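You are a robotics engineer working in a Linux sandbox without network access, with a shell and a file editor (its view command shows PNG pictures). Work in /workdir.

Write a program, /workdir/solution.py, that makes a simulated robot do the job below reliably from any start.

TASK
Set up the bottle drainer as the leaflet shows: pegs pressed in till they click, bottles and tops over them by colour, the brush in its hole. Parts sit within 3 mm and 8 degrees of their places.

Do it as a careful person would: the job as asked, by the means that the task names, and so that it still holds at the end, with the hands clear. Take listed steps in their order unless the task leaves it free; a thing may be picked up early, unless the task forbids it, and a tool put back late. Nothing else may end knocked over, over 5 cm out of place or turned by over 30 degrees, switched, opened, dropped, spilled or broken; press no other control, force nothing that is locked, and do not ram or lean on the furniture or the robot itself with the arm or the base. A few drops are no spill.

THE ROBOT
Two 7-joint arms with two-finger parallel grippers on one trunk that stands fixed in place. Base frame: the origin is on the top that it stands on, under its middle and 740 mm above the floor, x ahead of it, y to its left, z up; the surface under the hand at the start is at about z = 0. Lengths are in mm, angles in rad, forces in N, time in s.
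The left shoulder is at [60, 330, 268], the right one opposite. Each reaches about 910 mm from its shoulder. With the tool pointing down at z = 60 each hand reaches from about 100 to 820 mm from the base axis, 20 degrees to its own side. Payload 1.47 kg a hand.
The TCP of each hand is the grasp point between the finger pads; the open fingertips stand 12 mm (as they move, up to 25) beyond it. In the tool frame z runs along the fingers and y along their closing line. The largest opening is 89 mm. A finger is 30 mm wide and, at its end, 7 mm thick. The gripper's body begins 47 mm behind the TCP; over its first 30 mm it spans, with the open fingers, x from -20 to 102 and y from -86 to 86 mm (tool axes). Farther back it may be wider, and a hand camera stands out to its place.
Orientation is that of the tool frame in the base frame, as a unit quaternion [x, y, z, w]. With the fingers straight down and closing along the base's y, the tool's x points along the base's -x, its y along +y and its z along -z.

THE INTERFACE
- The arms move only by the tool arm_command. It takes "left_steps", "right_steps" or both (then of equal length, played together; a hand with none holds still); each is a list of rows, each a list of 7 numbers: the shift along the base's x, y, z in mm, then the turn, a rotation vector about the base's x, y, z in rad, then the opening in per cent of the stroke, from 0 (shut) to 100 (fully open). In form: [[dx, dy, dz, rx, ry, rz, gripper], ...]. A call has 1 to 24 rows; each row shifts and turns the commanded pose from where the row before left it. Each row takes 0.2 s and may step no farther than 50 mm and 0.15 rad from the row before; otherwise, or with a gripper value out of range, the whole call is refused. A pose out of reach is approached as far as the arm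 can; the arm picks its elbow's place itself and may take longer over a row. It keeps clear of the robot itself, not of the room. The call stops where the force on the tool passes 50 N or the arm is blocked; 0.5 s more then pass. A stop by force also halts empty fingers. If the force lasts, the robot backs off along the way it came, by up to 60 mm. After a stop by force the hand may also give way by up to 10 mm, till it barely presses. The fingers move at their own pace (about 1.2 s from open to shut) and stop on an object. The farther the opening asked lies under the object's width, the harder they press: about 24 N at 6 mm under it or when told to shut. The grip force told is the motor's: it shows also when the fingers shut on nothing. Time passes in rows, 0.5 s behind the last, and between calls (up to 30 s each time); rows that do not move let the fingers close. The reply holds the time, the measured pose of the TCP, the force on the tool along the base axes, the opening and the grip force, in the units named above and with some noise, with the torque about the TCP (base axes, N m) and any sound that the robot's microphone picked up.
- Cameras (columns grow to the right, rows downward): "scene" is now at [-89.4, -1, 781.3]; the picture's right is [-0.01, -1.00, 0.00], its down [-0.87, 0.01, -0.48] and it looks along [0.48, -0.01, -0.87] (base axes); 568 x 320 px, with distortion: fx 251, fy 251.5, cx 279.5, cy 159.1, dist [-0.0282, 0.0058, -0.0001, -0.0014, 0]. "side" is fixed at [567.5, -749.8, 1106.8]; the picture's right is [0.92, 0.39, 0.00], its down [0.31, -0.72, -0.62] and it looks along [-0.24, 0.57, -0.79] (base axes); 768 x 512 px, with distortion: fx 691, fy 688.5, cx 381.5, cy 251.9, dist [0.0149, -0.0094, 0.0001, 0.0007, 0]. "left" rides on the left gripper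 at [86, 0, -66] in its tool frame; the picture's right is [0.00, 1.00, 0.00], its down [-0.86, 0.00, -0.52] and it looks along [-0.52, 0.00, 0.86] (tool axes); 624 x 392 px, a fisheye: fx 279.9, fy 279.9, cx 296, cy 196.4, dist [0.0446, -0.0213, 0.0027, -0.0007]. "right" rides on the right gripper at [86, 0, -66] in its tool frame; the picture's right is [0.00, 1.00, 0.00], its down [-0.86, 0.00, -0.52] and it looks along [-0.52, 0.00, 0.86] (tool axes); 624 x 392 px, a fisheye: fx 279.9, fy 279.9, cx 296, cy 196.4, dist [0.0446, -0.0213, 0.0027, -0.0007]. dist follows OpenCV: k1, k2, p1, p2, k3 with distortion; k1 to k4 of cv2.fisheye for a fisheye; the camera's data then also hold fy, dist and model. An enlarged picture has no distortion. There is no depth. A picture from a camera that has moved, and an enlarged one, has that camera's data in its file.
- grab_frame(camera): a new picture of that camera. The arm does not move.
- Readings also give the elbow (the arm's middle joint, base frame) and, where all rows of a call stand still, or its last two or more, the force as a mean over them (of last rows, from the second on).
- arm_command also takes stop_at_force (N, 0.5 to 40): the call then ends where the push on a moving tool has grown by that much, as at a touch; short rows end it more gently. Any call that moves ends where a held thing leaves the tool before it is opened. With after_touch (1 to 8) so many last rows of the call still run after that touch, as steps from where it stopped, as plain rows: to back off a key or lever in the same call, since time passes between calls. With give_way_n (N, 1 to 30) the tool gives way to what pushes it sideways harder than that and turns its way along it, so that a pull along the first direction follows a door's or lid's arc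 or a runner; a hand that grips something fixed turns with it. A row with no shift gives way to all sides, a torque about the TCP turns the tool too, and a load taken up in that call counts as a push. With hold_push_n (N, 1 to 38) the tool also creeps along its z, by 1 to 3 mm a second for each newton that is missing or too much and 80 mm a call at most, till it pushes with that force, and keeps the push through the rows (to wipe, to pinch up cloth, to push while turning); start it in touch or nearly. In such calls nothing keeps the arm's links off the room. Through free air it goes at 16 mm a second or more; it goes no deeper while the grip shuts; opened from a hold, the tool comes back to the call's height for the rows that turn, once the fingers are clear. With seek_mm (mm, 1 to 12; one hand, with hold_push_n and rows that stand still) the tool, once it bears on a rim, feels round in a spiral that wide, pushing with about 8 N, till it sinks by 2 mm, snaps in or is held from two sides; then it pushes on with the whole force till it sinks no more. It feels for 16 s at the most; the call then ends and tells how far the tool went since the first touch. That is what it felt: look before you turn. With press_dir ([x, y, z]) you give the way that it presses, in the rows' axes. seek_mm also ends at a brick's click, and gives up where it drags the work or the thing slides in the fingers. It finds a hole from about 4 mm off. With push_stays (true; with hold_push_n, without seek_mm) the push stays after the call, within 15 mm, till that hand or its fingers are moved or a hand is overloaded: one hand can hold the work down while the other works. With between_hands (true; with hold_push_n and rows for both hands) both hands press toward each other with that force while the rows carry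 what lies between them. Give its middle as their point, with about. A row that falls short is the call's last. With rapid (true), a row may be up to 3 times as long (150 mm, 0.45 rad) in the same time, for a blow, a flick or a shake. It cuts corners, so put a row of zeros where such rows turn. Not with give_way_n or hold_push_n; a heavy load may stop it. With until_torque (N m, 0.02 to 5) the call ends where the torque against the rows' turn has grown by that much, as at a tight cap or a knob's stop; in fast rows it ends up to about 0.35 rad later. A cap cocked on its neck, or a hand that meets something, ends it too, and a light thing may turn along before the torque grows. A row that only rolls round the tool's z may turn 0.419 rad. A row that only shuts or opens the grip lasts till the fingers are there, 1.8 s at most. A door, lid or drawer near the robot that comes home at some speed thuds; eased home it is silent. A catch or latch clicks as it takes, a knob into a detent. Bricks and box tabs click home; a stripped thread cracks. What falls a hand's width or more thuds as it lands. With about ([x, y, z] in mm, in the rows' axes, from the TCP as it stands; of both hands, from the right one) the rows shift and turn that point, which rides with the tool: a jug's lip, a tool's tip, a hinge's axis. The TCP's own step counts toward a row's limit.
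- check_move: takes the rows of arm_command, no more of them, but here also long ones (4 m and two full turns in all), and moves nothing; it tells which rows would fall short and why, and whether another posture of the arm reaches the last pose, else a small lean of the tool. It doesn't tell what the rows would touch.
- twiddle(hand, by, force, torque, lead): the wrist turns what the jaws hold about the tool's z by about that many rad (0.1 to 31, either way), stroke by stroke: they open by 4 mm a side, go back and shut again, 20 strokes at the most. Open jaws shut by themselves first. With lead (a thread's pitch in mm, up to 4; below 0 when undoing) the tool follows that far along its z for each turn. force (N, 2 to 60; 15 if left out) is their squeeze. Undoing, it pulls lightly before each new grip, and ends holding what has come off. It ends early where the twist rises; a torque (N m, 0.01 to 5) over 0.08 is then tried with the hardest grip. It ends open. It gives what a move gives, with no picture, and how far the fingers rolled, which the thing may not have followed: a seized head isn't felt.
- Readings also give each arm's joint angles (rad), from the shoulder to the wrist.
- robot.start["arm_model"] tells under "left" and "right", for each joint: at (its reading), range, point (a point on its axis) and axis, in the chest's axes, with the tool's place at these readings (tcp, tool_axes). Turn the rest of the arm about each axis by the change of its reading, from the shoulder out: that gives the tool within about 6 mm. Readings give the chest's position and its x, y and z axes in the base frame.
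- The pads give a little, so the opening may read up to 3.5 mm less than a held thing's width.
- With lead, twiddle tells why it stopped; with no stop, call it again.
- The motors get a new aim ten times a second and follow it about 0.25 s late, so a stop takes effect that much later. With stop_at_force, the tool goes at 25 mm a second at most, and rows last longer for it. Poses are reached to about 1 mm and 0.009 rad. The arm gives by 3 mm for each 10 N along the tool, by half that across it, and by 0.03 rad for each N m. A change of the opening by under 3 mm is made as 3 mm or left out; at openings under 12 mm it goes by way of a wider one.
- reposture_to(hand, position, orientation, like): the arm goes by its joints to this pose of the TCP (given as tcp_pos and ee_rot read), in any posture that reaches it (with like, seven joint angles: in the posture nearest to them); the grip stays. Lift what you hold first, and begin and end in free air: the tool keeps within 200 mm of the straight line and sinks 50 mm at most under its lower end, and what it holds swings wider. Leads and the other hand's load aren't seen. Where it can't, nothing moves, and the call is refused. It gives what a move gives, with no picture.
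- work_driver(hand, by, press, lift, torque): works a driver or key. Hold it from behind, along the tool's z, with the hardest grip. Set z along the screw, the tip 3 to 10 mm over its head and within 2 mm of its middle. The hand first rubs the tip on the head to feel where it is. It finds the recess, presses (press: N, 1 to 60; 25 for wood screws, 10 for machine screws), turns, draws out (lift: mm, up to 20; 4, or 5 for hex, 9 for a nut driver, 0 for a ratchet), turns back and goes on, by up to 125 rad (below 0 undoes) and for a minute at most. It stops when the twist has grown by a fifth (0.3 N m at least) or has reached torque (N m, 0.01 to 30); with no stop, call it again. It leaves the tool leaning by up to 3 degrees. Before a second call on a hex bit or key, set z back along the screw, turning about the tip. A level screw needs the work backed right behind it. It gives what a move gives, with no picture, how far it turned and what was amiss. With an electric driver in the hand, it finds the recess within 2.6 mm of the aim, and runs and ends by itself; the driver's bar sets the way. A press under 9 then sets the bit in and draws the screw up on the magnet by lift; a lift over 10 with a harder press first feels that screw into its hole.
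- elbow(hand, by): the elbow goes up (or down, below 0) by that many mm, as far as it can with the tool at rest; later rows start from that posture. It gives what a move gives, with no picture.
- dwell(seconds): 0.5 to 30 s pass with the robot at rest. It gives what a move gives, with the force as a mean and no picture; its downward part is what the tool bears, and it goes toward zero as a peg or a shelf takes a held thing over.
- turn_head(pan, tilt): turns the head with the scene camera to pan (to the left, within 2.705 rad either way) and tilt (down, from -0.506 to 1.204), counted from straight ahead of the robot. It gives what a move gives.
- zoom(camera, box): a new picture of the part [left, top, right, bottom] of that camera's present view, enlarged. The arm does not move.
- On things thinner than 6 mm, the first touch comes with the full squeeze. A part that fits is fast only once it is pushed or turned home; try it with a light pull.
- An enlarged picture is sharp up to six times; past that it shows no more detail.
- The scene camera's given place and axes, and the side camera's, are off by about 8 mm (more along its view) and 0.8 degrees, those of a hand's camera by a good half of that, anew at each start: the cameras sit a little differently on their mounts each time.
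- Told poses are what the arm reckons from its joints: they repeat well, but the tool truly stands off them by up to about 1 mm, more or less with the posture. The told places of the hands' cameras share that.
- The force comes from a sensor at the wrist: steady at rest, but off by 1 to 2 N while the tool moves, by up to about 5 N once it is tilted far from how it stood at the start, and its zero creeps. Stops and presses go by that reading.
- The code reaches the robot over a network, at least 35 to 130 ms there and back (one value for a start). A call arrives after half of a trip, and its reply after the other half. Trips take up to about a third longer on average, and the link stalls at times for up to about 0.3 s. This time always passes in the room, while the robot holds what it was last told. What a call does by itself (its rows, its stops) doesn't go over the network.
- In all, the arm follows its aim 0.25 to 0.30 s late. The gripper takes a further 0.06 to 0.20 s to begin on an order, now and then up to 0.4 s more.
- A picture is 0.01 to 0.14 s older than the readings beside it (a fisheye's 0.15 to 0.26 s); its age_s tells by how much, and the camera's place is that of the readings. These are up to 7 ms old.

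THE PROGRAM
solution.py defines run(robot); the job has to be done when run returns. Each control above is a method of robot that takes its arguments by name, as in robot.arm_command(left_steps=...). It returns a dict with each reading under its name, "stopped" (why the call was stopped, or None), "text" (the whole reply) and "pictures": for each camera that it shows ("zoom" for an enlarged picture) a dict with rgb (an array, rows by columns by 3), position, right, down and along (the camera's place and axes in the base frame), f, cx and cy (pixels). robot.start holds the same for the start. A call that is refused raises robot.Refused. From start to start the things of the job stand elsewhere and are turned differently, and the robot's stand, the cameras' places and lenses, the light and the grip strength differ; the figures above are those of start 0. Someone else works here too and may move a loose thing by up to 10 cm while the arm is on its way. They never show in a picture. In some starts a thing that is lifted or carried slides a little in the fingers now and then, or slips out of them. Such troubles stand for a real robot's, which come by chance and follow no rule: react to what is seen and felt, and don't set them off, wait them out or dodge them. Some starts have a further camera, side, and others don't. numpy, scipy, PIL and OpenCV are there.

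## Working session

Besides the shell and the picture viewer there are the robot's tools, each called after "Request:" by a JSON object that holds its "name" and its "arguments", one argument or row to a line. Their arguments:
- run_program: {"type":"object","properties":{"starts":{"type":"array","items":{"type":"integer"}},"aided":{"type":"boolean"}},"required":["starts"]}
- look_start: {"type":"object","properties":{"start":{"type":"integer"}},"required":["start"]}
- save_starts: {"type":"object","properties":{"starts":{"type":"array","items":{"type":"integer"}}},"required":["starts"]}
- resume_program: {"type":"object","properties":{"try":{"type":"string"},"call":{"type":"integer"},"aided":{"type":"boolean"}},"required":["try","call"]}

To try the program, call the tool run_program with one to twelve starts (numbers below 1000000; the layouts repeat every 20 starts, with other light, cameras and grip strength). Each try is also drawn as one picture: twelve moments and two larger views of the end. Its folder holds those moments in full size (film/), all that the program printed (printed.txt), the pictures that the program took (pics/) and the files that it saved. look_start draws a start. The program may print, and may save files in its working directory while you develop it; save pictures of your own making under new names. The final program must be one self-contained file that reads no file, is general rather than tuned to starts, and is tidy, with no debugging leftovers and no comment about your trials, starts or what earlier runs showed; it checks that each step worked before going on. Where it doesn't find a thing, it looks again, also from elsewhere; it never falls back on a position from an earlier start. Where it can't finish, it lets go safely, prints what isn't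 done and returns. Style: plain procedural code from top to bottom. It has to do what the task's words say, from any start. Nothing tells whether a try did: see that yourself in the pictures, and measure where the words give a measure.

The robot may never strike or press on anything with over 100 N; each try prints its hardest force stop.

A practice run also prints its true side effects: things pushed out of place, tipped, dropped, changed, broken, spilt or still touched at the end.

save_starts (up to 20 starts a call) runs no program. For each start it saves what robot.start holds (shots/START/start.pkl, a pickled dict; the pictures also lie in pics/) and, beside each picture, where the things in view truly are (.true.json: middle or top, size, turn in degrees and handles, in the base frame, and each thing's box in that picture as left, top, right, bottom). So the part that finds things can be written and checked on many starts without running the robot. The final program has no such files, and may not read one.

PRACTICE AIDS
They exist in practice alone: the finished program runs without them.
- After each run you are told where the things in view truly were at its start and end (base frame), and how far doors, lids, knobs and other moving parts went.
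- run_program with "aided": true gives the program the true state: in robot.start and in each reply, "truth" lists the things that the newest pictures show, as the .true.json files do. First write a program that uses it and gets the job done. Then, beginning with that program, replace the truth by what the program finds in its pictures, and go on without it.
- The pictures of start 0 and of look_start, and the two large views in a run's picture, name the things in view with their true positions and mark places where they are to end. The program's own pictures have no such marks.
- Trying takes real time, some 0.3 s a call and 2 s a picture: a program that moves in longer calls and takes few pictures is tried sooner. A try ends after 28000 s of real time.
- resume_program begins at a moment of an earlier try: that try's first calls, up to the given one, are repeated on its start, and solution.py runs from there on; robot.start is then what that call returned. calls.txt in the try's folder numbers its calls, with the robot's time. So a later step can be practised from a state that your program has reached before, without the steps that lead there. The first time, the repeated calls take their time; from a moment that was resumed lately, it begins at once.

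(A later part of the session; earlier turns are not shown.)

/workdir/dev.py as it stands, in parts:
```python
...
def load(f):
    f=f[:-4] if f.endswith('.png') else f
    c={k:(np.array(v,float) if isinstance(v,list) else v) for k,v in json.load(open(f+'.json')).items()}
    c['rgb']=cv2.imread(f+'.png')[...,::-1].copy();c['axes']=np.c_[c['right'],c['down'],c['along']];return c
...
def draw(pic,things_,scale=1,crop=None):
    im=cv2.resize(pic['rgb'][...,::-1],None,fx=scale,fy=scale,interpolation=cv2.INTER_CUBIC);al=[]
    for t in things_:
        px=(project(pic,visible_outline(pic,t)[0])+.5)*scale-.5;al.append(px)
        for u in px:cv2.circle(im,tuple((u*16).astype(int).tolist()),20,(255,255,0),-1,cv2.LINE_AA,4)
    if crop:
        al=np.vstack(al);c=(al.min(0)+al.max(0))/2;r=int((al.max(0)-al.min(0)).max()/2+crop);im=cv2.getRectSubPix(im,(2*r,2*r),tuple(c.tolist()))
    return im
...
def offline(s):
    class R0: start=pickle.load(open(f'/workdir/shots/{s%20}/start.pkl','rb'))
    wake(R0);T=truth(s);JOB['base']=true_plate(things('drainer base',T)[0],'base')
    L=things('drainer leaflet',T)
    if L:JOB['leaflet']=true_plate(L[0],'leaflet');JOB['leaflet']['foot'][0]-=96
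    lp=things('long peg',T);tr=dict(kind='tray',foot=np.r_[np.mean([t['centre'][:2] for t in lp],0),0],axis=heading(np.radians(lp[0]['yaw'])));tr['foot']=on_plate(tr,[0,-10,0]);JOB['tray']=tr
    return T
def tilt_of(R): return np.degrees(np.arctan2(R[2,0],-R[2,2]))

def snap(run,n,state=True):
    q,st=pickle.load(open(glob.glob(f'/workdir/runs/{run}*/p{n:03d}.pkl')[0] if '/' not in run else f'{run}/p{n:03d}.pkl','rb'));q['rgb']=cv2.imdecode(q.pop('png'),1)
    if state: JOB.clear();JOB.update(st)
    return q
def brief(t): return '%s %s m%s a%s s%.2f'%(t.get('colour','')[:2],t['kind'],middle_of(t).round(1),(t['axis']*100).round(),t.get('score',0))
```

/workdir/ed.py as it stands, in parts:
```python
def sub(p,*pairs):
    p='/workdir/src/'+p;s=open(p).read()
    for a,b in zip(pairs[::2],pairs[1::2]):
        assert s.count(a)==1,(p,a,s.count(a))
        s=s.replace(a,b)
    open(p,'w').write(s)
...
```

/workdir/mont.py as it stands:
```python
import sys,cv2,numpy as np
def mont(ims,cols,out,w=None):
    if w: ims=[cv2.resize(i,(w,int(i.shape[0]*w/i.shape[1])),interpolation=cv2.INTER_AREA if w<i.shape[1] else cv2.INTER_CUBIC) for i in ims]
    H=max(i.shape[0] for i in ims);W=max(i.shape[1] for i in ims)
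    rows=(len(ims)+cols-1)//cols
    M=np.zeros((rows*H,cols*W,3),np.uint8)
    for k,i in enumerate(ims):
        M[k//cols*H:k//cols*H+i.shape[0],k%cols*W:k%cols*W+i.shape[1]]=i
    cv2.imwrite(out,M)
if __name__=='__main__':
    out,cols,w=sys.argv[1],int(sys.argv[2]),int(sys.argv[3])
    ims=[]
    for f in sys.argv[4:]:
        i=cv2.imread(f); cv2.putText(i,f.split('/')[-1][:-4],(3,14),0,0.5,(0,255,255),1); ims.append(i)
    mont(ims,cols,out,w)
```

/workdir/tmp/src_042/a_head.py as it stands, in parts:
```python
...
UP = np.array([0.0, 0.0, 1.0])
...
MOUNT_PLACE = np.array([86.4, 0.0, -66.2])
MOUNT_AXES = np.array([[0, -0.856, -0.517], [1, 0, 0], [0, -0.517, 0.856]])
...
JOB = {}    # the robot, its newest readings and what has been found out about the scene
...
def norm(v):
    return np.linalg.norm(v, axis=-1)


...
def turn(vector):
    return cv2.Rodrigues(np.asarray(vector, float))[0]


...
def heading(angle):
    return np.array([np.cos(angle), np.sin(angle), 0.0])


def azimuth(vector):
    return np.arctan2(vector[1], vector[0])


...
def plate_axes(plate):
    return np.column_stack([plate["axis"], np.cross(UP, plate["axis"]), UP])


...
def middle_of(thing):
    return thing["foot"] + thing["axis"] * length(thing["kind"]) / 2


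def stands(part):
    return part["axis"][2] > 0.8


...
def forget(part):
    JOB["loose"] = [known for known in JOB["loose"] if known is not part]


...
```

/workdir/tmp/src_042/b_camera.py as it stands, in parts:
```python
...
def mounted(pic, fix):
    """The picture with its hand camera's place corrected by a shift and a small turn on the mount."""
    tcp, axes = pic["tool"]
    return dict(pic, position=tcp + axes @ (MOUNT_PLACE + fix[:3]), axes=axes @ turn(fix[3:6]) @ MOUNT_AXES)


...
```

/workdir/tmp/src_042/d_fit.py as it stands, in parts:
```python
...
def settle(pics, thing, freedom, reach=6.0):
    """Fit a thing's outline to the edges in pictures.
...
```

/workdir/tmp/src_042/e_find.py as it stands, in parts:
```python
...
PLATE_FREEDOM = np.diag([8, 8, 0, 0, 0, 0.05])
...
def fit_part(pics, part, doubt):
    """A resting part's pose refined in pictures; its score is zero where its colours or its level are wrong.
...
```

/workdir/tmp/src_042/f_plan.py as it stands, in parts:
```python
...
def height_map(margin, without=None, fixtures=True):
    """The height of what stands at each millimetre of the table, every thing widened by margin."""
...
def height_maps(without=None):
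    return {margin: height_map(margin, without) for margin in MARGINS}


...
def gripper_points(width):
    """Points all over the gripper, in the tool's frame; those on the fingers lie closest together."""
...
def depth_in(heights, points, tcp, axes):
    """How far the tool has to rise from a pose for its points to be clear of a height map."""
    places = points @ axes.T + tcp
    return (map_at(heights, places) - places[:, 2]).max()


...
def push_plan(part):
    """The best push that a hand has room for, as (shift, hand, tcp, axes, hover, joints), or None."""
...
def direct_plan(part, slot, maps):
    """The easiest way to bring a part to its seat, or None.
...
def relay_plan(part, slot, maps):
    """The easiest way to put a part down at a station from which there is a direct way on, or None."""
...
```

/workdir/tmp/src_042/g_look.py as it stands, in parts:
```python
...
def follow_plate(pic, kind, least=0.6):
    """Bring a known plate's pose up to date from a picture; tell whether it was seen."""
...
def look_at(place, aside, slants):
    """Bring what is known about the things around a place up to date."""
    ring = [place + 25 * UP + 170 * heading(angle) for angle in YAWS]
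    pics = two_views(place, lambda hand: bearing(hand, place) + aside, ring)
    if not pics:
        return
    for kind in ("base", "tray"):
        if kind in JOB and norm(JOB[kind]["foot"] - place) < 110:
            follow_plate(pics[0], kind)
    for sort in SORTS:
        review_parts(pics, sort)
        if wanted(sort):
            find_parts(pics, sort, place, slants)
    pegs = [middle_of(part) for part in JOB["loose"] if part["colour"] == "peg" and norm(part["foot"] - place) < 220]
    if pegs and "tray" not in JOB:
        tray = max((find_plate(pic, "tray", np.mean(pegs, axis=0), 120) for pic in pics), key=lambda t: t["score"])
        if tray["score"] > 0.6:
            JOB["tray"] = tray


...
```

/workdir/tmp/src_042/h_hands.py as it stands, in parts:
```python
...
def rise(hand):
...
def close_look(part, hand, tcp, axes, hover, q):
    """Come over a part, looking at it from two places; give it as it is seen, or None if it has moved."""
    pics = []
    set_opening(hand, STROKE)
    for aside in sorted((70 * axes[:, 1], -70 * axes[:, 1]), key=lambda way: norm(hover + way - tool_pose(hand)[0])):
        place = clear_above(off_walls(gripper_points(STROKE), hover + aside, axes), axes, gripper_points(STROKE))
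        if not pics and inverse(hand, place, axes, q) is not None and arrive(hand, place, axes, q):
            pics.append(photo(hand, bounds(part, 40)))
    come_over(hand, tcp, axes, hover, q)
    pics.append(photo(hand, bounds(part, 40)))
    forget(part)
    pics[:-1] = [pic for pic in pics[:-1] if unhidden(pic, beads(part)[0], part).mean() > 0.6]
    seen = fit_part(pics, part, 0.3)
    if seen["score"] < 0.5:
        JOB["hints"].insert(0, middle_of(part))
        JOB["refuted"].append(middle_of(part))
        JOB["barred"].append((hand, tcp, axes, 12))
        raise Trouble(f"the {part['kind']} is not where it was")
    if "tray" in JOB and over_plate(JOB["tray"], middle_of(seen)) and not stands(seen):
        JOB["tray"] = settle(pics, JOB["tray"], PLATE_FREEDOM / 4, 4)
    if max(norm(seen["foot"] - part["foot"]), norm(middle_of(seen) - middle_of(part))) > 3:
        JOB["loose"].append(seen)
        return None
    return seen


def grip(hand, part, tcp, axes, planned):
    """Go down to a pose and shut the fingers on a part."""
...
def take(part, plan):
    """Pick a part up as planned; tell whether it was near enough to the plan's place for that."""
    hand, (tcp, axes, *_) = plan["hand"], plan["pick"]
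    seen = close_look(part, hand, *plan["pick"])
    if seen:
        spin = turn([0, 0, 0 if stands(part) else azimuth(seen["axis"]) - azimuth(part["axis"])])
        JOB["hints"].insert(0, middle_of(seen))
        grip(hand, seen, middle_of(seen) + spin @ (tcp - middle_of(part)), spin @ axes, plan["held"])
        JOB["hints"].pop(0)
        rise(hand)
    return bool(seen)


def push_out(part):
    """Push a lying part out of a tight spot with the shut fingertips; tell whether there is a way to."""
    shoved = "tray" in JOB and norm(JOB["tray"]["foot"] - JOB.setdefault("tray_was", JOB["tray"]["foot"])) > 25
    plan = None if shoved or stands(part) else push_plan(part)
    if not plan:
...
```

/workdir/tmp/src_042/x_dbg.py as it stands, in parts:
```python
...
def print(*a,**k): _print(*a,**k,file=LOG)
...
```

```bash
cd /workdir && cat src/b_camera.py src/d_fit.py; cat runs/042_start149/pics/373_zoom.json; cat tmp/tcal.py
```

```text
# ---------------------------------------------------------------- pictures

def project(pic, points):
    local = (np.asarray(points, float) - pic["position"]) @ pic["axes"]
    x, y, z = local[..., 0], local[..., 1], local[..., 2]
    k = pic.get("dist")
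    if pic.get("model") == "fisheye":
        radius = np.hypot(x, y) + 1e-9
        t = np.arctan2(radius, z)
        scale = t * (1 + k[0] * t ** 2 + k[1] * t ** 4 + k[2] * t ** 6 + k[3] * t ** 8) / radius
    else:
        scale = 1 / np.maximum(z, 1.0)
        if k is not None:
            r2 = np.minimum((x * x + y * y) * scale ** 2, 4.0)
            scale = scale * (1 + k[0] * r2 + k[1] * r2 ** 2)
    return np.stack([pic["f"] * x * scale + pic["cx"], pic.get("fy", pic["f"]) * y * scale + pic["cy"]], -1)


def rays(pic, pixels):
    """The lines of sight of an enlarged picture's pixels."""
    flat = (np.asarray(pixels, float) - [pic["cx"], pic["cy"]]) / pic["f"]
    return np.concatenate([flat, np.ones_like(flat[..., :1])], -1) @ pic["axes"].T


def at_height(pic, pixels, z):
    sight = rays(pic, pixels)
    return pic["position"] + sight * ((z - pic["position"][2]) / np.minimum(sight[..., 2:], -1e-3))


def in_view(pic, points, margin=2):
    pixels = project(pic, points)
    size = np.array(pic["rgb"].shape[1::-1])
    return np.all((pixels >= margin) & (pixels < size - 1 - margin), axis=-1)


def sample(pic, image, points):
    """What an image that belongs to a picture shows at a two-dimensional array of places."""
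    pixels = project(pic, points).astype(np.float32)
    return cv2.remap(image, pixels[..., 0], pixels[..., 1], cv2.INTER_LINEAR, borderMode=cv2.BORDER_REPLICATE)


def mounted(pic, fix):
    """The picture with its hand camera's place corrected by a shift and a small turn on the mount."""
    tcp, axes = pic["tool"]
    return dict(pic, position=tcp + axes @ (MOUNT_PLACE + fix[:3]), axes=axes @ turn(fix[3:6]) @ MOUNT_AXES)


def prepared(camera, raw):
    pic = dict(raw, camera=camera, position=np.array(raw["position"], float),
               axes=np.column_stack([raw["right"], raw["down"], raw["along"]]))
    if camera in HANDS:
        pic["tool"] = tool_pose(camera)[0], Rotation.from_matrix(pic["axes"] @ MOUNT_AXES.T).as_matrix()
        pic = mounted(dict(pic, width=opening(camera), held=ARMS[camera]["held"]), ARMS[camera]["fix"])
    return pic


def whole_view(camera):
    """A camera's present geometry; a hand camera's follows from the pose of its tool."""
    if camera in HANDS:
        return mounted(dict(JOB["lenses"][camera], tool=tool_pose(camera)), ARMS[camera]["fix"])
    return JOB["lenses"][camera]


def photo(camera, points, pad=4):
    """An enlarged picture that holds the given points as far as the camera sees them."""
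    if camera in HANDS:
        come_to_rest(camera)
    view = whole_view(camera)
    size = np.array(view["rgb"].shape[1::-1])
    pixels = project(view, np.reshape(points, (-1, 3)))
    low = np.clip(pixels.min(0) - pad, 0, size - 50)
    high = np.clip(pixels.max(0) + pad, low + 40, size)
    reply = order("zoom", camera=camera, box=[int(v) for v in (*low, *high)])
    return prepared(camera, reply["pictures"]["zoom"])


# ---------------------------------------------------------------- fitting outlines to edges

def tones(pic):
    """Brightness, red over green and green over blue, all as logarithms."""
    if "tones" not in pic:
        smooth = cv2.GaussianBlur(pic["rgb"].astype(np.float32), (0, 0), 1.0)
        pic["tones"] = np.log(smooth + 8) @ np.array([[0.3, 1, 0], [0.5, -1, 1], [0.2, 0, -1]], np.float32)
    return pic["tones"]


def edge_map(pic, blur=0):
    """Edges as vectors at twice the angle of their normal; a clear edge has a length of about one."""
    if ("edges", blur) not in pic:
        image = tones(pic) * np.array([1, 3, 2], np.float32)
        image[..., 1:] = cv2.GaussianBlur(image[..., 1:], (0, 0), 0.8)
        gx, gy = cv2.Scharr(image, -1, 1, 0) / 32, cv2.Scharr(image, -1, 0, 1) / 32
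        field = np.dstack([(gx * gx - gy * gy).sum(2), 2 * (gx * gy).sum(2)])
        field = cv2.GaussianBlur(field, (0, 0), 0.6)
        strength = norm(field)
        floor = 4 * np.median(strength) + 5e-5
        field /= (cv2.dilate(strength, np.ones((7, 7), np.uint8)) + floor)[..., None]
        if blur:
            field = cv2.GaussianBlur(field, (0, 0), blur) * np.hypot(1, blur / 1.2)
        pic["edges", blur] = field.astype(np.float32)
    return pic["edges", blur]


def edge_response(pic, points, across, places, blur=0):
    """How well edges that face along `across` at points are met at each point's row of places."""
    normal = unit(project(pic, points + across) - project(pic, points))
    doubled = np.c_[normal[:, 0] ** 2 - normal[:, 1] ** 2, 2 * normal[:, 0] * normal[:, 1]]
    return np.einsum("ijk,ik->ij", sample(pic, edge_map(pic, blur), places), doubled)


def part_outline(part, eye):
    """Points of a part's silhouette as seen from eye, and the silhouette's direction at each."""
    kind, foot, axis = part["kind"], part["foot"], part["axis"]
    profile = PROFILES[kind]
    lift = (eye - foot) @ axis
    front = unit(eye - foot - lift * axis + 1e-6)
    side, distance = np.cross(axis, front), (eye - foot) @ front
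    steps = np.diff(profile, axis=0)
    limits = (steps[:, 0] * profile[1:, 1] - steps[:, 1] * (profile[1:, 0] - lift)) / (steps[:, 0] * distance + 1e-6)
    rows = []
    for start, step, limit, onward in zip(profile, steps, limits, [*limits[1:], limits[-1]]):
        count = round(np.hypot(*step) / 2.5)
        if abs(limit) < 1:
            rows += [(*(start + step * (i + 0.5) / count), way * np.arccos(limit), *step, 0)
                     for i in range(count) for way in (-1, 1)]
        low, high = np.sort(np.arccos(np.clip([limit, onward], -1, 1)))
        count = round((high - low) * (start + step)[1] / 2)
        rows += [(*(start + step), way * (low + (high - low) * (i + 0.5) / count), 0, 0, 1)
                 for i in range(count) for way in (-1, 1)]
    height, radius, angle, climb, widen, circle = np.array(rows).T[..., None]
    outward = np.cos(angle) * front + np.sin(angle) * side
    points = foot + height * axis + radius * outward
    ahead = points[:, None] + unit(eye - points)[:, None] * np.geomspace(1.5, 60, 14)[:, None] - foot
    level = ahead @ axis
    keep = np.all(norm(ahead - level[..., None] * axis) > radius_at(kind, level) - 0.4, axis=1)
    if stands(part) and not part.get("lifted"):
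        keep &= height[:, 0] > SUNK.get(kind, -1)
    if kind == "brush":
        keep &= height[:, 0] < BRISTLES
    return points[keep], (climb * axis + widen * outward + circle * np.cross(axis, outward))[keep]


def plate_outline(plate):
    """Points of a plate's edges and holes, and the outline's direction at each."""
    corners, points, directions = CORNERS[plate["kind"]], [], []
    for start, end in zip(corners, np.roll(corners, -1, 0)):
        shares = np.linspace(0.08, 0.92, int(norm(end - start) / 8))
        points += [start + share * (end - start) for share in shares]
        directions += [unit(end - start)] * len(shares)
    for hole, angle in itertools.product(HOLES[plate["kind"]], np.arange(16) * np.pi / 8):
        points.append(hole[:3] + hole[3] * heading(angle))
        directions.append(heading(angle + np.pi / 2))
    return on_plate(plate, points), np.array(directions) @ plate_axes(plate).T


def unhidden(pic, points, thing):
    """Which points of a thing a picture shows past the fingers and the other parts."""
    keep, sight = in_view(pic, points), unit(pic["position"] - points)
    others = parts_about()
    if "tool" in pic:
        tcp, axes = pic["tool"]
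        local, back = (points - tcp) @ axes, sight @ axes
        depths = np.maximum((np.array([-13, 0, 13]) - local[:, :1]) / np.maximum(back[:, :1], 0.01), 0)
        keep &= gripper_gap(local[:, None] + depths[..., None] * back[:, None], pic["width"]).min(1) > 1
        if pic["held"] and not thing.get("lifted"):
            others = others + [carried(pic["held"], tcp, axes)]
    for part in others:
        itself = part["kind"] == thing["kind"] and norm(middle_of(part) - middle_of(thing)) < 12
        inside = thing["kind"] in ("bottle", "top") and norm((part["foot"] - thing["foot"])[:2]) < 15
        if itself or inside:
            continue
        centres, radii = beads(part)
        offsets = centres - points[:, None]
        along = np.einsum("ijk,ik->ij", offsets, sight)
        keep &= np.all((along < 0) | (norm(offsets) ** 2 - along ** 2 > (radii + 1) ** 2), axis=1)
    return keep


def visible_outline(pic, thing):
    """The points of an outline that a picture shows, with the unit vectors across the outline."""
    points, directions = part_outline(thing, pic["position"]) if thing["kind"] in PROFILES else plate_outline(thing)
    keep = unhidden(pic, points, thing)
    return points[keep], unit(np.cross(points - pic["position"], directions))[keep]


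def moved(thing, twist, pivot):
    spin = turn(twist[3:])
    return dict(thing, foot=pivot + spin @ (thing["foot"] - pivot) + twist[:3], axis=spin @ thing["axis"])


def settle(pics, thing, freedom, reach=6.0):
    """Fit a thing's outline to the edges in pictures.

    The rows of freedom are the twists that it may make, each as large as is plausible.
    The result's score is the share of its outline that lies on edges, in the worst picture.
    """
    pivot, amounts, fitted = middle_of(thing), np.zeros(len(freedom)), thing
    for spread in np.r_[np.geomspace(reach / 2, 0.4, 7), 0.4, 0.4]:
        matrix, pull, scores = np.eye(len(freedom)), -amounts, []
        for pic in pics:
            points, across = visible_outline(pic, fitted)
            if len(points) < 8:
                scores.append(0.0)
                continue
            pixel = norm(points - pic["position"]).mean() / pic["f"]
            width = max(spread, 0.9 * pixel)
            offsets = np.linspace(-2.5, 2.5, 21 + 2 * int(width / pixel)) * width
            found = edge_response(pic, points, across, points[:, None] + offsets[:, None] * across[:, None])
            weights = np.maximum(found, 0) ** 3 * np.exp(-0.5 * (offsets / width) ** 2)
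            gap = weights @ offsets / (weights.sum(1) + 1e-9)
            trust = weights.max(1) / (weights.max(1) + 0.05) / (4 * width ** 2)
            slope = np.c_[across, np.cross(points - pivot - (amounts @ freedom)[:3], across)] @ freedom.T
            matrix, pull = matrix + slope.T @ (slope * trust[:, None]), pull + slope.T @ (trust * gap) * 1.3
            scores.append(np.clip(found[:, abs(offsets) < 1.6 * width].max(1), 0, 0.7).mean() / 0.7)
        amounts = amounts + np.linalg.solve(matrix, pull)
        fitted = moved(thing, amounts @ freedom, pivot)
    return dict(fitted, score=min(scores))


{"position": [257.1, 401.1, 259.1], "right": [-0.9889, -0.1489, -0.0011], "down": [-0.1469, 0.9767, -0.1566], "along": [0.0244, -0.1547, -0.9877], "f": 756.3, "cx": 11.5, "cy": 89.0, "age_s": 0.21}from dev import *
import time
cv2.setNumThreads(1)
part=int(sys.argv[1]);rng=np.random.default_rng(part)
_l=least_squares
def least_squares(*a,**k):
    s=_l(*a,**k);global LAST;LAST=s;return s
g=fit_mount.__globals__;g['least_squares']=least_squares
runs=['041_start149']*3+[d.split('/')[-1] for d in sorted(glob.glob('runs/03[27]_*'))]
for i,run in list(enumerate(runs))[part::2]:
    L=open(f'runs/{run}/log.txt').read().split('\n')
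    for hand in HANDS:
        ns=[];old=''
        for l in L:
            if l.startswith('calib') and ns: old=l;break
            if ' photo ' in l and l.endswith(hand): ns.append(int(l.split()[3]))
        if not old or len(ns)>4: continue
        pics=[snap(run,n,False) for n in ns];snap(run,ns[0]);JOB['wood']={}
        for h in HANDS: ARMS[h].update(held=None,fix=np.zeros(6))
        extra=rng.normal(size=6)*MOUNT_DOUBT*(i>0)*(0.6 if '149' in run else 1.2)
        g['MOUNT_PLACE']=np.array([86.4,0,-66.2])+extra[:3];g['MOUNT_AXES']=turn(extra[3:])@np.array([[0,-0.856,-0.517],[1,0,0],[0,-0.517,0.856]])
        t=time.time();seen=[];cnt=[];sc=[]
        for p in pics:
            s=sighted_holes(mounted(p,np.zeros(6)));seen+=s;cnt.append(len(s));sc.append(round(float(JOB['base']['score']),2))
        ok=len(seen)>=16 and fit_mount(hand,seen)
        x=ARMS[hand]['fix'];o=np.array(old[old.index('['):].replace('[',' ').replace(']',' ').split(),float)
        print(run[-3:],hand[0],ok,cnt,sc,'std %.2f'%LAST.fun.std(),'fix',x[:3].round(),'vs old',(x[:3]+extra[:3]-o[:3]).round(1),((x[3:]+extra[3:])*1000-o[3:]).round(1),'%.0fs'%(time.time()-t),flush=True)
```

```bash
cd /workdir && cat src/e_find.py
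```

```text
# ---------------------------------------------------------------- finding things in pictures

PLATE_FREEDOM = np.diag([8, 8, 0, 0, 0, 0.05])


def note_wood(pic, base):
    """Take the base's colour in a picture as that camera's reference."""
    local = level_grid([0, 0], 55, 5, BASE_TOP) * [2.4, 1, 1]
    shown = in_view(pic, on_plate(base, local))
    JOB["wood"][pic["camera"]] = np.median(sample(pic, tones(pic), on_plate(base, local))[shown], axis=0)[1:]


def hue_mask(pic, *names):
    if "hues" not in pic:
        chroma = cv2.GaussianBlur(tones(pic)[..., 1:], (0, 0), 1.0) - JOB["wood"][pic["camera"]]
        pic["hues"] = np.argmin([cv2.magnitude(chroma[..., 0] - a, chroma[..., 1] - b) for _, a, b in HUES], axis=0)
    return np.array([hue[0] in names for hue in HUES], np.float32)[pic["hues"]]


def colour_share(pic, part):
    """How much of the inside of a part's outline has the part's colours."""
    points, across = visible_outline(pic, part)
    if len(points) < 8:
        return 0.0
    heights = (points - part["foot"]) @ part["axis"]
    core = part["foot"] + np.clip(heights, 3, length(part["kind"]) - 3)[:, None] * part["axis"]
    inward = 4.5 * across * np.sign(((core - points) * across).sum(1, keepdims=True))
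    names = ("peg", "teat") if part["colour"] == "peg" else (part["colour"],)
    inside, outside = sample(pic, hue_mask(pic, *names), np.stack([points + inward, points - inward]))
    if part["kind"] != "top":
        return np.mean(inside - 0.6 * outside)
    teat = sample(pic, hue_mask(pic, "teat", "peg"), core[None])[0]
    return min(shares.mean() for shares in (inside[heights < RING], teat[heights > RING]) if len(shares))


def freedom_of(part, height):
    """The ways in which a part that is at rest may be off; height is the doubt about its level."""
    if stands(part):
        return np.diag([6, 6, height, 0.004, 0.004, 0])
    pitch = 0.15 if part["kind"] in ("top", "brush") or abs(part["axis"][2]) > 0.07 else 0.02
    return np.vstack([np.diag([6, 6, height, 0, 0, 0.3]), np.r_[0, 0, 0, pitch * np.cross(UP, part["axis"])]])


def bristles_first(pics, brush):
    """A brush whose handle has been found, turned so that its head is at the end that shows more edges."""
    ways = [brush, dict(brush, foot=brush["foot"] + BRISTLES * brush["axis"], axis=-brush["axis"])]
    heads = [way["foot"] + np.arange(BRISTLES + 5, length("brush") - 5)[:, None] * way["axis"] for way in ways]
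    edges = sum((norm(sample(pic, edge_map(pic), np.array(heads))) * in_view(pic, heads)).mean(1) for pic in pics)
    return ways[int(edges[1] > 1.3 * edges[0])]


def fit_part(pics, part, doubt):
    """A resting part's pose refined in pictures; its score is zero where its colours or its level are wrong.

    A part that was seen before and whose outline is still there needn't show its colours.
    """
    before, part = part, settle(pics, part, freedom_of(part, doubt))
    same = "score" in before and part["score"] > 0.75 and norm(middle_of(part) - middle_of(before)) < 6
    if part["score"] < 0.45 or not same and np.mean([colour_share(pic, part) for pic in pics]) < 0.35:
        return dict(part, score=0.0)
    if part["kind"] == "brush" and not (stands(part) or same):
        part = bristles_first(pics, part)
    floors = floor_height(beads(part)[0])
    levels = *floors, SEATS[part["kind"]] if floors.min() == BASE_TOP else TRAY_FLOOR
    drop = min((lowest(part) - level for level in levels), key=abs)
    if abs(drop) > 6:
        return dict(part, score=0.0)
    sight = unit(middle_of(part) - pics[0]["position"])
    ways = [dict(part, foot=part["foot"] - drop * sight / sight[2])]
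    if not stands(part) and part["kind"] not in ("top", "brush"):
        ways.append(dict(part, foot=2 * middle_of(ways[0]) - ways[0]["foot"], axis=-part["axis"]))
    return max((settle(pics, way, freedom_of(way, 0.2), 4) for way in ways), key=lambda way: way["score"])


def scan(pic, thing, shifts, blur):
    """How well a thing's outline lies on edges when it is shifted by each of the shifts."""
    points, directions = part_outline(thing, pic["position"]) if thing["kind"] in PROFILES else plate_outline(thing)
    if len(points) < 8:
        return np.zeros(len(shifts))
    some = np.linspace(0, len(points) - 1, min(len(points), 48)).astype(int)
    points, across = points[some], unit(np.cross(points - pic["position"], directions))[some]
    return edge_response(pic, points, across, points[:, None] + shifts, blur).mean(0)


def resting_poses(kind, lying, slant=0.0):
    """How a part may rest: its axis, the height of its coloured spot over the floor and over its foot.

    With a slant, one end of the lying part is propped up on something.
    """
    spot = {"top": 12, "brush": 45}.get(kind, 0.6 * length(kind))
    if not lying:
        return [(UP, spot, spot)]
    angles = np.linspace(0, 2 * np.pi, int(0.6 * length(kind)), endpoint=False)
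    axes = [unit(heading(angle) + (slant - 0.55 * (kind == "top")) * UP) for angle in angles]
    level = -lowest(dict(kind=kind, foot=-spot * axes[0], axis=axes[0]))
    return [(axis, level, spot) for axis in axes]


def guesses(pic, kind, colour, middle, half, lying, slant):
    """The likeliest poses of a part around a place."""
    poses, step, tile = resting_poses(kind, lying, slant), 3 if kind in ("bottle", "top") else 2, 100 if lying else 36
    grid = level_grid(middle, half, step, poses[0][1] + 2)
    grid[..., 2] += 0 if slant else floor_height(grid)
    mask = sample(pic, hue_mask(pic, colour), grid) * in_view(pic, grid)
    size, least = {"bottle": (11, 0.55), "top": (15, 0.25)}.get(kind, (4, 0.5))
    places = grid[cv2.blur(mask, (size, size)) > least]
    blur = round(0.6 * step * pic["f"] / norm(pic["position"] - middle), 1)
    tiles, found = np.unique(places[:, :2] // tile, axis=0, return_inverse=True)[1].ravel(), []
    for index in np.unique(tiles):
        group = places[tiles == index]
        for axis, _, spot in poses:
            part = dict(kind=kind, colour=colour, foot=group.mean(0) - spot * axis, axis=axis)
            scores = scan(pic, part, group - group.mean(0), blur)
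            found += [(scores[i], dict(part, foot=group[i] - spot * axis)) for i in np.argsort(-scores)[:12]]
    best = []
    for score, part in sorted(found, key=lambda pair: -pair[0])[:400]:
        if score > 0.2 and len(best) < 8 and all(
                norm(part["foot"] - seen["foot"]) + norm(middle_of(part) - middle_of(seen)) > 20 for seen in best):
            best.append(part)
    return best


def overlap(part, known):
    """Whether two parts would take up the same room; bottles and tops are hollow and go over pegs."""
    if part["kind"] in ("bottle", "top") and known["colour"] == "peg" and "score" not in known:
        return False
    (centres, radii), (known_centres, known_radii) = beads(part), beads(known)
    return np.any(norm(centres[:, None] - known_centres) < 0.6 * (radii[:, None] + known_radii))


def missing(sort):
    """Whether fewer parts of a sort are known than the leaflet asks for."""
    known = parts_about() + [arm["held"] for arm in ARMS.values() if arm["held"]]
    return sum(slot[:2] == sort for slot in SLOTS) > sum((part["kind"], part["colour"]) == sort for part in known)


def wanted(sort):
    return missing(sort) or any(part.get("doubtful") for part in loose_parts(sort))


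def share_shown(pics, part):
    """How much of a part the pictures can show, in the worst of them."""
    return min(unhidden(pic, beads(part)[0], part).mean() * (len(visible_outline(pic, part)[0]) > 16) for pic in pics)


def credible(pics, part):
    """Whether a match is good enough; more is asked where a part is unlikely to be or has twice proved false."""
    unlikely = stands(part) and part["kind"] in SUNK and floor_height(part["foot"]) == 0
    refuted = sum(norm(middle_of(part) - place) < 30 for place in JOB["refuted"]) > 1
    return part["score"] > (0.85 if unlikely or refuted else 0.6) and share_shown(pics, part) > 0.3


def review_parts(pics, sort):
    """Refit the loose parts of a sort that two pictures should show, and forget those that are gone."""
    for part in loose_parts(sort):
        shown = share_shown(pics, part)
        if shown > 0.5:
            forget(part)
            seen = fit_part(pics, part, 1)
            if seen["score"] > 0.6:
                JOB["loose"].append(dict(seen, doubtful=False))
            elif not part.get("doubtful") and (shown < 0.7 or any(
                    settle([pic], part, np.diag([0.3, 0.3, 0, 0, 0, 0]), 2)["score"] > 0.8 for pic in pics)):
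                JOB["loose"].append(part)


def find_parts(pics, sort, middle, slants):
    """Add the best matches for a sort to the loose parts; a weak match is doubtful till another look confirms it."""
    ways = [(False, 0)] + [(True, slant) for slant in slants]
    fits = [fit_part(pics, guess, 3) for pic, way in itertools.product(pics, ways)
            for guess in guesses(pic, *sort, middle, 190, *way)]
    found = [dict(part, doubtful=part["score"] < 0.8) for part in fits if credible(pics, part)]
    for part in loose_parts(sort):
        if part.get("doubtful"):
            forget(part)
            found.append(part)
    for part in sorted(found, key=lambda part: 0.002 * middle_of(part)[2] * (not stands(part)) - part["score"]):
        if missing(sort) and not any(overlap(part, known) for known in parts_about()):
            JOB["loose"].append(part)


def find_plate(pic, kind, middle, half):
    """The best match for the base or the peg tray around a place, by its edges and its open holes."""
    yaws = azimuth(JOB[kind]["axis"]) + np.radians(range(-60, 61, 2)) if kind in JOB else np.radians(range(0, 360, 2))
    step, holes = 2.0, HOLES[kind]
    grid = level_grid(middle, half + 180, step, holes[0, 2])
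    shown = cv2.erode(in_view(pic, grid).astype(np.float32), np.ones((9, 9), np.uint8))
    flat = {"rgb": cv2.resize(sample(pic, pic["rgb"], level_grid(middle, half + 180, step / 2, holes[0, 2])),
                              grid.shape[:2], interpolation=cv2.INTER_AREA)}
    dark = np.clip(4 * (cv2.GaussianBlur(tones(flat)[..., 0], (0, 0), 3) - tones(flat)[..., 0]), -1, 1)
    field = np.dstack([edge_map(flat, 0.8), dark]) * shown[..., None]
    found = []
    for yaw in yaws:
        plate = dict(kind=kind, foot=np.zeros(3), axis=heading(yaw))
        points, directions = (values[:-16 * len(holes)] for values in plate_outline(plate))
        pattern = np.zeros((181, 181, 3), np.float32)
        x, y = np.round(points[:, :2].T / step + 90).astype(int)
        pattern[y, x, :2] = -np.c_[directions[:, 0] ** 2 - directions[:, 1] ** 2, 2 * directions[:, :2].prod(1)]
        x, y = np.round(on_plate(plate, holes)[:, :2].T / step + 90).astype(int)
        pattern[y, x, 2] = 14
        _, score, _, (x, y) = cv2.minMaxLoc(cv2.matchTemplate(field, pattern, cv2.TM_CCORR))
        found.append((score, dict(plate, foot=grid[y + 90, x + 90] * [1, 1, 0])))
    best = [plate for _, plate in sorted(found, key=lambda pair: -pair[0])[:6]]
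    return max((settle([pic], plate, PLATE_FREEDOM) for plate in best), key=lambda plate: plate["score"])


def find_leaflet(pic):
    """The leaflet, which stands ahead of the robot and faces it."""
    shifts = level_grid([0, 0], 420, 4, 0)[:, 55:-55].reshape(-1, 3)
    found = []
    for yaw in np.radians(np.arange(-105, -74, 3)):
        leaflet = dict(kind="leaflet", foot=np.array([520.0, 0, 0]), axis=heading(yaw))
        scores = scan(pic, leaflet, shifts, 1.0)
        found.append(settle([pic], dict(leaflet, foot=leaflet["foot"] + shifts[scores.argmax()]), PLATE_FREEDOM, 10))
    return max(found, key=lambda leaflet: leaflet["score"])
```

```bash
cd /workdir && cat > tmp/r149.py <<'EOF'
from dev import *
def rawpic(run,n,off,fix,width=89):
    c=load(f'/workdir/runs/{run}/pics/{n:03d}_zoom.png')
    R=Rotation.from_matrix(c['axes']@MOUNT_AXES.T).as_matrix()
    c.update(camera='left',tool=(c['position']-R@MOUNT_PLACE-off,R),width=width,held=None)
    return mounted(c,fix)
fix=np.array([-7.5,0,7,-.0041,-.0062,-.0011])
import os
zs=sorted(f for f in os.listdir('runs/043_start149/pics') if f.endswith('zoom.png'))
L=[l.split() for l in open('runs/043_start149/log.txt') if ' photo ' in l]
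for z,l in list(zip(zs,L))[-14:]:
    if l[4]=='left':
        q=snap('043_start149',int(l[3]));c=rawpic('043_start149',int(z[:3]),np.zeros(3),fix)
        off=c['tool'][0]-q['tool'][0]
print('off',off)
n=[int(l[3]) for l in L if l[1]=='#363'][0];snap('043_start149',n)
print([brief(p) for p in JOB['loose']],brief(JOB['tray']))
pickle.dump((off,fix,n),open('tmp/r149.pkl','wb'))
part=[p for p in JOB['loose'] if p['kind']=='short peg'][0];forget(part)
ims=[];tray0=JOB['tray']
for a,b in ((373,376),(381,385),(406,409),(435,438),(462,465)):
    pics=[rawpic('042_start149',k,off,fix) for k in (a,b)]
    seen=fit_part(pics,part,0.3);JOB['tray']=settle(pics,JOB['tray'],PLATE_FREEDOM/4,4)
    print(a,brief(seen),brief(JOB['tray']),'tool',pics[1]['tool'][0],np.degrees(azimuth(np.cross(UP,pics[1]['tool'][1][:,1]))),tilt_of(pics[1]['tool'][1]),'local',(middle_of(seen)-JOB['tray']['foot'])@plate_axes(JOB['tray']))
    ims+= [cv2.resize(draw(p,[seen,JOB['tray']],1),(400,400)) for p in pics]
    if seen['score']>.5: part=seen
cv2.imwrite('tmp/m.png',np.vstack([np.hstack(ims[0::2]),np.hstack(ims[1::2])]))
EOF
./py tmp/r149.py
```

```text
off [ 0.06 -1.03  0.56]
['ye brush m[388.6 352.7  75. ] a[ -0.  -0. 100.] s0.97', 'pe short peg m[185.4 413.   11. ] a[99. 15. -0.] s0.89', 'pi bottle m[ 303.  -285.8   57. ] a[ -0.  -0. 100.] s0.92', 'gr bottle m[ 390.8 -281.8   56.9] a[ -0.  -0. 100.] s0.95', 'bl bottle m[ 195.3 -314.5   57. ] a[  0.   0. 100.] s0.89', 'pi top m[ 386.8 -194.    29.6] a[ -0.  -0. 100.] s0.93', 'gr top m[ 115.3 -244.8   25.7] a[  0.   0. 100.] s0.83', 'bl top m[ 298.9 -197.8   29.6] a[  0.   0. 100.] s0.88']  tray m[294.8 339.7   0. ] a[ 13. -99.   0.] s0.97
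373 pe short peg m[185.6 411.2  10.9] a[99. 15.  0.] s0.91  tray m[294.  339.6   0. ] a[ 13. -99.   0.] s0.99 tool [185.78 415.61 151.72] -81.43026980018526 40.16975719512402 local [-85.38 -97.83  10.93]
381 pe short peg m[186.2 410.6  11. ] a[99. 15.  1.] s0.93  tray m[294.4 339.5   0. ] a[ 14. -99.   0.] s0.99 tool [203.88 420.39 153.68] -160.57754013340136 39.77001416821055 local [-85.05 -97.6   11.  ]
406 pe short peg m[184.8 413.1  11. ] a[97. 25. -1.] s0.91  tray m[299.  339.6   0. ] a[ 13. -99.   0.] s0.66 tool [203.52 417.21 153.85] 13.638124834608943 -16.975689853148715 local [ -88.04 -103.45   11.  ]
435 pe short peg m[184.9 411.9  11. ] a[97. 24. -0.] s0.90  tray m[298.7 338.4   0. ] a[ 13. -99.   0.] s0.65 tool [224.65 411.88 172.98] 120.1530455801578 40.26355261864523 local [ -87.81 -103.11   10.97]
462 pe short peg m[178.3 411.   11.1] a[97. 24. -1.] s0.92  tray m[297.  339.6   0. ] a[ 15. -99.   0.] s0.73 tool [189.05 413.44 153.32] 13.20878482459226 -16.7947295609294 local [ -87.8  -107.05   11.07]
```

View /workdir/tmp/m.png

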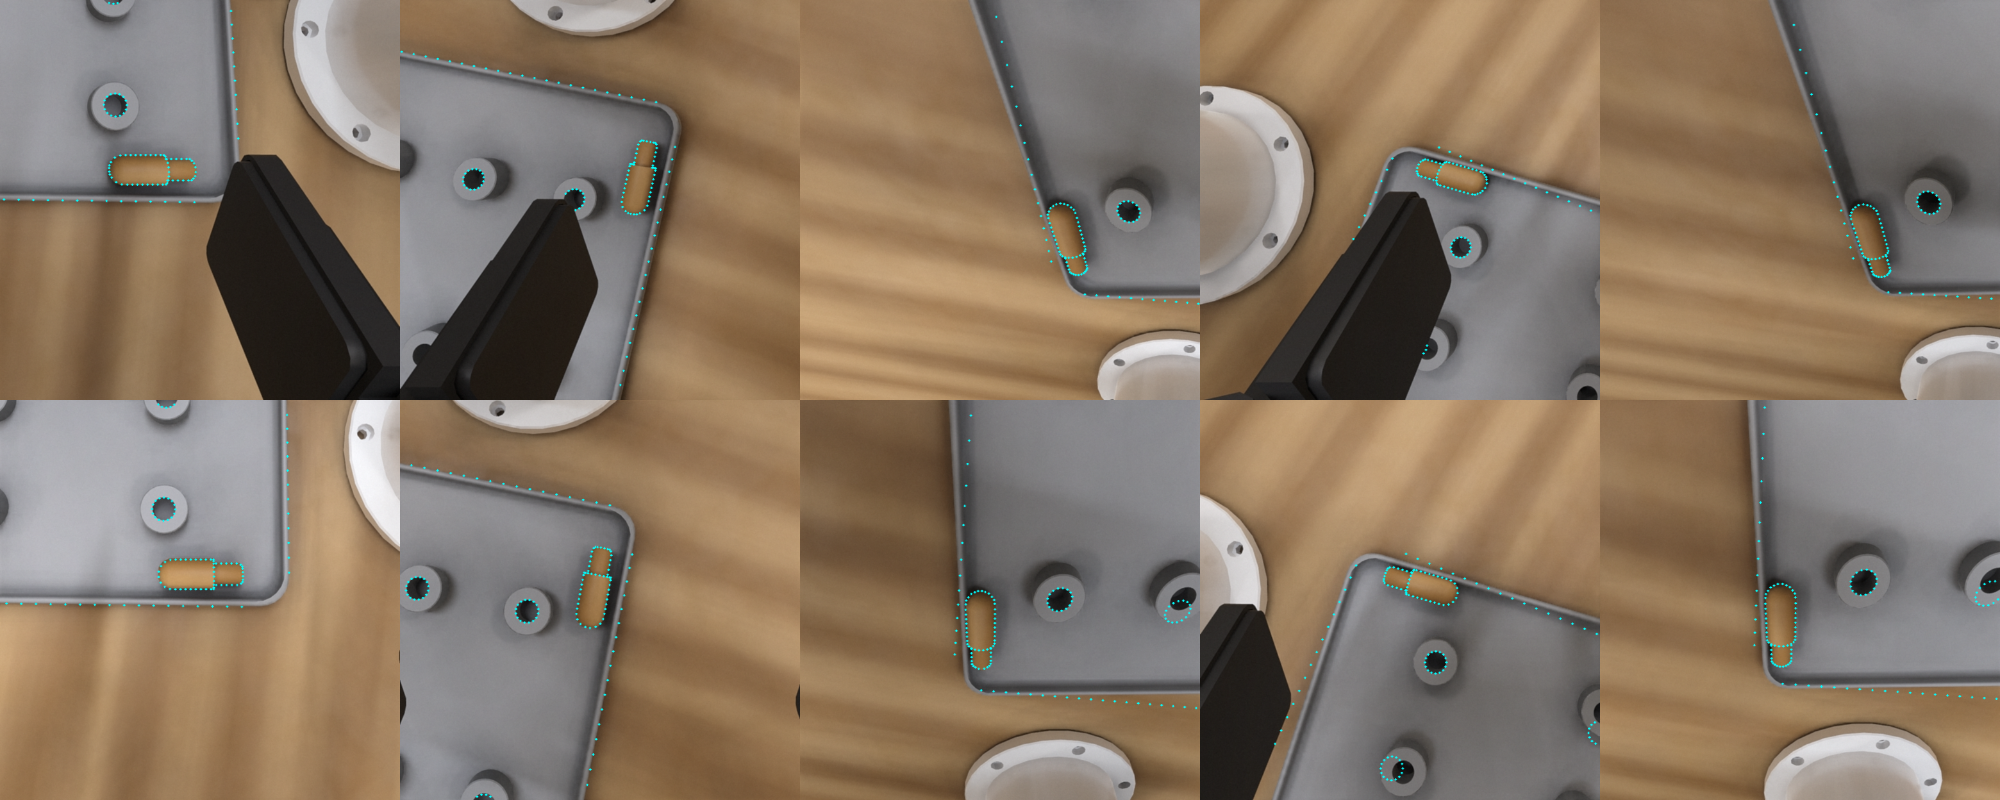

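```bash
cd /workdir && cat > tmp/r149b.py <<'EOF'
from dev import *
import time
def rawpic(run,n,off,fix,width=89):
    c=load(f'/workdir/runs/{run}/pics/{n:03d}_zoom.png')
    R=Rotation.from_matrix(c['axes']@MOUNT_AXES.T).as_matrix()
    c.update(camera='left',tool=(c['position']-R@MOUNT_PLACE-off,R),width=width,held=None)
    return mounted(c,fix)
off,fix,n=pickle.load(open('tmp/r149.pkl','rb'));snap('043_start149',n)
part=[p for p in JOB['loose'] if p['kind']=='short peg'][0];forget(part)
pics=[rawpic('042_start149',k,off,fix) for k in (373,376)]
for dy in (-6,-4,-2,0,1,2,3,4):
  for dx in (-3,0,3):
    t=time.time();p=dict(part,foot=part['foot']+[dx,dy,0]);print(dx,dy,brief(fit_part(pics,p,0.3)),'%.2fs'%(time.time()-t))
EOF
./py tmp/r149b.py
```

```text
-3 -6 pe short peg m[185.6 411.2  10.9] a[99. 15.  0.] s0.91 0.20s
0 -6 pe short peg m[185.6 411.2  10.9] a[99. 15.  0.] s0.91 0.11s
3 -6 pe short peg m[185.6 411.2  10.9] a[99. 15.  0.] s0.91 0.12s
-3 -4 pe short peg m[185.6 411.2  10.9] a[99. 15.  0.] s0.91 0.12s
0 -4 pe short peg m[185.6 411.2  10.9] a[99. 15.  0.] s0.91 0.12s
3 -4 pe short peg m[185.6 411.2  10.9] a[99. 15.  0.] s0.91 0.12s
-3 -2 pe short peg m[185.6 411.2  10.9] a[99. 15.  0.] s0.91 0.12s
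0 -2 pe short peg m[185.6 411.2  10.9] a[99. 15.  0.] s0.91 0.13s
3 -2 pe short peg m[185.6 411.2  10.9] a[99. 15.  0.] s0.91 0.11s
-3 0 pe short peg m[184.9 413.9  10.9] a[95. 33.  1.] s0.65 0.21s
0 0 pe short peg m[185.6 411.2  10.9] a[99. 15.  0.] s0.91 0.13s
3 0 pe short peg m[185.6 411.2  10.9] a[99. 15.  0.] s0.91 0.11s
-3 1 pe short peg m[184.9 414.   10.9] a[94. 33.  1.] s0.65 0.11s
0 1 pe short peg m[184.9 414.   10.9] a[94. 33.  1.] s0.65 0.12s
3 1 pe short peg m[184.9 414.   10.9] a[94. 33.  1.] s0.65 0.11s
-3 2 pe short peg m[185.3 416.7  11. ] a[100.   5.   0.] s0.00 0.04s
0 2 pe short peg m[184.9 416.   11. ] a[99. 14. -0.] s0.00 0.04s
3 2 pe short peg m[184.8 414.   10.9] a[94. 33.  0.] s0.65 0.11s
-3 3 pe short peg m[185.3 416.7  11. ] a[100.   5.   0.] s0.00 0.04s
0 3 pe short peg m[185.3 416.7  11. ] a[100.   5.   0.] s0.00 0.04s
3 3 pe short peg m[185.3 416.7  11. ] a[100.   5.   0.] s0.00 0.04s
-3 4 pe short peg m[185.3 416.7  11. ] a[100.   4.   0.] s0.00 0.04s
0 4 pe short peg m[185.3 416.7  11. ] a[100.   5.   0.] s0.00 0.04s
3 4 pe short peg m[185.3 416.7  11. ] a[100.   5.   0.] s0.00 0.04s
```

```bash
cd /workdir && cat ed.py && ./py - <<'EOF'
from ed import *
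sub('src/h_hands.py','''    seen = fit_part(pics, part, 0.3)
    if seen["score"] < 0.5:''','''    seen = refit_part(pics, part, 0.3)
    if seen["score"] < 0.5:''')
sub('src/e_find.py','''def scan(pic, thing, shifts, blur):''','''def refit_part(pics, part, doubt):
    """The same for a known part; a weak fit may have caught on a neighbour's edge, and is begun again beside it."""
    fits = [fit_part(pics, part, doubt)]
    if fits[0]["score"] < 0.85:
        fits += [fit_part(pics, dict(part, foot=part["foot"] + 4 * heading(angle)), doubt)
                 for angle in np.arange(6) * np.pi / 3]
    return max(fits, key=lambda fit: fit["score"])


def scan(pic, thing, shifts, blur):''')
sub('src/e_find.py','''            seen = fit_part(pics, part, 1)''','''            seen = refit_part(pics, part, 1)''')
sub('src/g_look.py','''    for kind in ("base", "tray"):
        if kind in JOB and norm(JOB[kind]["foot"] - place) < 110:''','''    for kind, near in (("base", 110), ("tray", 175)):
        if kind in JOB and norm(JOB[kind]["foot"] - place) < near:''')
sub('src/h_hands.py','''    seen = close_look(part, hand, *plan["pick"])
    if seen:
        spin = turn([0, 0, 0 if stands(part) else azimuth(seen["axis"]) - azimuth(part["axis"])])
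        JOB["hints"].insert(0, middle_of(seen))
        grip(hand, seen, middle_of(seen) + spin @ (tcp - middle_of(part)), spin @ axes, plan["held"])
        JOB["hints"].pop(0)
        rise(hand)
    return bool(seen)
''','''    seen = close_look(part, hand, *plan["pick"])
    if not seen:
        return False
    spin = turn([0, 0, 0 if stands(part) else azimuth(seen["axis"]) - azimuth(part["axis"])])
    tcp, axes = middle_of(seen) + spin @ (tcp - middle_of(part)), spin @ axes
    if depth_in(height_map(0), gripper_points(round(plan["held"]["open"])), tcp, axes) > 1.5:
        JOB["loose"].append(seen)
        return False
    JOB["hints"].insert(0, middle_of(seen))
    grip(hand, seen, tcp, axes, plan["held"])
    JOB["hints"].pop(0)
    rise(hand)
    return True
''')
EOF
cat > tmp/r149c.py <<'EOF'
from dev import *
import time
def rawpic(run,n,off,fix,width=89):
    c=load(f'/workdir/runs/{run}/pics/{n:03d}_zoom.png')
    R=Rotation.from_matrix(c['axes']@MOUNT_AXES.T).as_matrix()
    c.update(camera='left',tool=(c['position']-R@MOUNT_PLACE-off,R),width=width,held=None)
    return mounted(c,fix)
off,fix,n=pickle.load(open('tmp/r149.pkl','rb'));offline(149);J=dict(JOB);snap('043_start149',n);JOB.update({k:v for k,v in J.items() if k not in JOB})
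part=[p for p in JOB['loose'] if p['kind']=='short peg'][0];forget(part)
pics=[rawpic('042_start149',k,off,fix) for k in (373,376)]
for dy in (0,1,2,3,4,5):
    t=time.time();p=dict(part,foot=part['foot']+[0,dy,0]);print(dy,brief(refit_part(pics,p,0.3)),'%.2fs'%(time.time()-t))
def report(part):
    JOB['loose'].append(part);maps=height_maps(part)
    loc=(middle_of(part)-JOB['tray']['foot'])@plate_axes(JOB['tray'])
    d=direct_plan(part,5,maps);r=relay_plan(part,5,maps);p=push_plan(part)
    f=lambda q:q and '%s cost %.1f open %.0f yaw %.0f tilt %.0f'%(q['hand'],q['cost'],q['held']['open'],np.degrees(azimuth(np.cross(UP,q['pick'][1][:,1]))),tilt_of(q['pick'][1]))
    print('    local',loc,'direct',f(d),'relay',f(r),'push',p and (p[0],p[1],p[2]));forget(part)
states=[]
for far,close in (((400,403),(406,409)),((427,430),(435,438)),((455,458),(462,465)),((483,486),None)):
    pics=[rawpic('042_start149',k,off,fix) for k in far]
    print(far,follow_plate(pics[0],'tray'),brief(JOB['tray']));part=refit_part(pics,part,1);print('   ',brief(part));report(part)
    if close:
        pics=[rawpic('042_start149',k,off,fix) for k in close]
        part=refit_part(pics,part,.3);JOB['tray']=settle(pics,JOB['tray'],PLATE_FREEDOM/4,4);print('  close',brief(part),brief(JOB['tray']));report(part)
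    states.append((part,JOB['tray']))
pickle.dump(states,open('tmp/r149s.pkl','wb'))
EOF
./py tmp/r149c.py
```

```text
def sub(p,*pairs):
    p='/workdir/src/'+p;s=open(p).read()
    for a,b in zip(pairs[::2],pairs[1::2]):
        assert s.count(a)==1,(p,a,s.count(a))
        s=s.replace(a,b)
    open(p,'w').write(s)
def between(p,a,b,new):
    p='/workdir/src/'+p;s=open(p).read();i=s.index(a);j=s.index(b,i) if b else len(s);open(p,'w').write(s[:i]+new+s[j:])Traceback (most recent call last):
  File "<stdin>", line 2, in <module>
  File "/workdir/ed.py", line 2, in sub
    p='/workdir/src/'+p;s=open(p).read()
                          ~~~~^^^
FileNotFoundError: [Errno 2] No such file or directory: '/workdir/src/src/h_hands.py'
Traceback (most recent call last):
  File "/workdir/tmp/r149c.py", line 12, in <module>
    t=time.time();p=dict(part,foot=part['foot']+[0,dy,0]);print(dy,brief(refit_part(pics,p,0.3)),'%.2fs'%(time.time()-t))
                                                                         ^^^^^^^^^^
NameError: name 'refit_part' is not defined. Did you mean: 'fit_part'?
```

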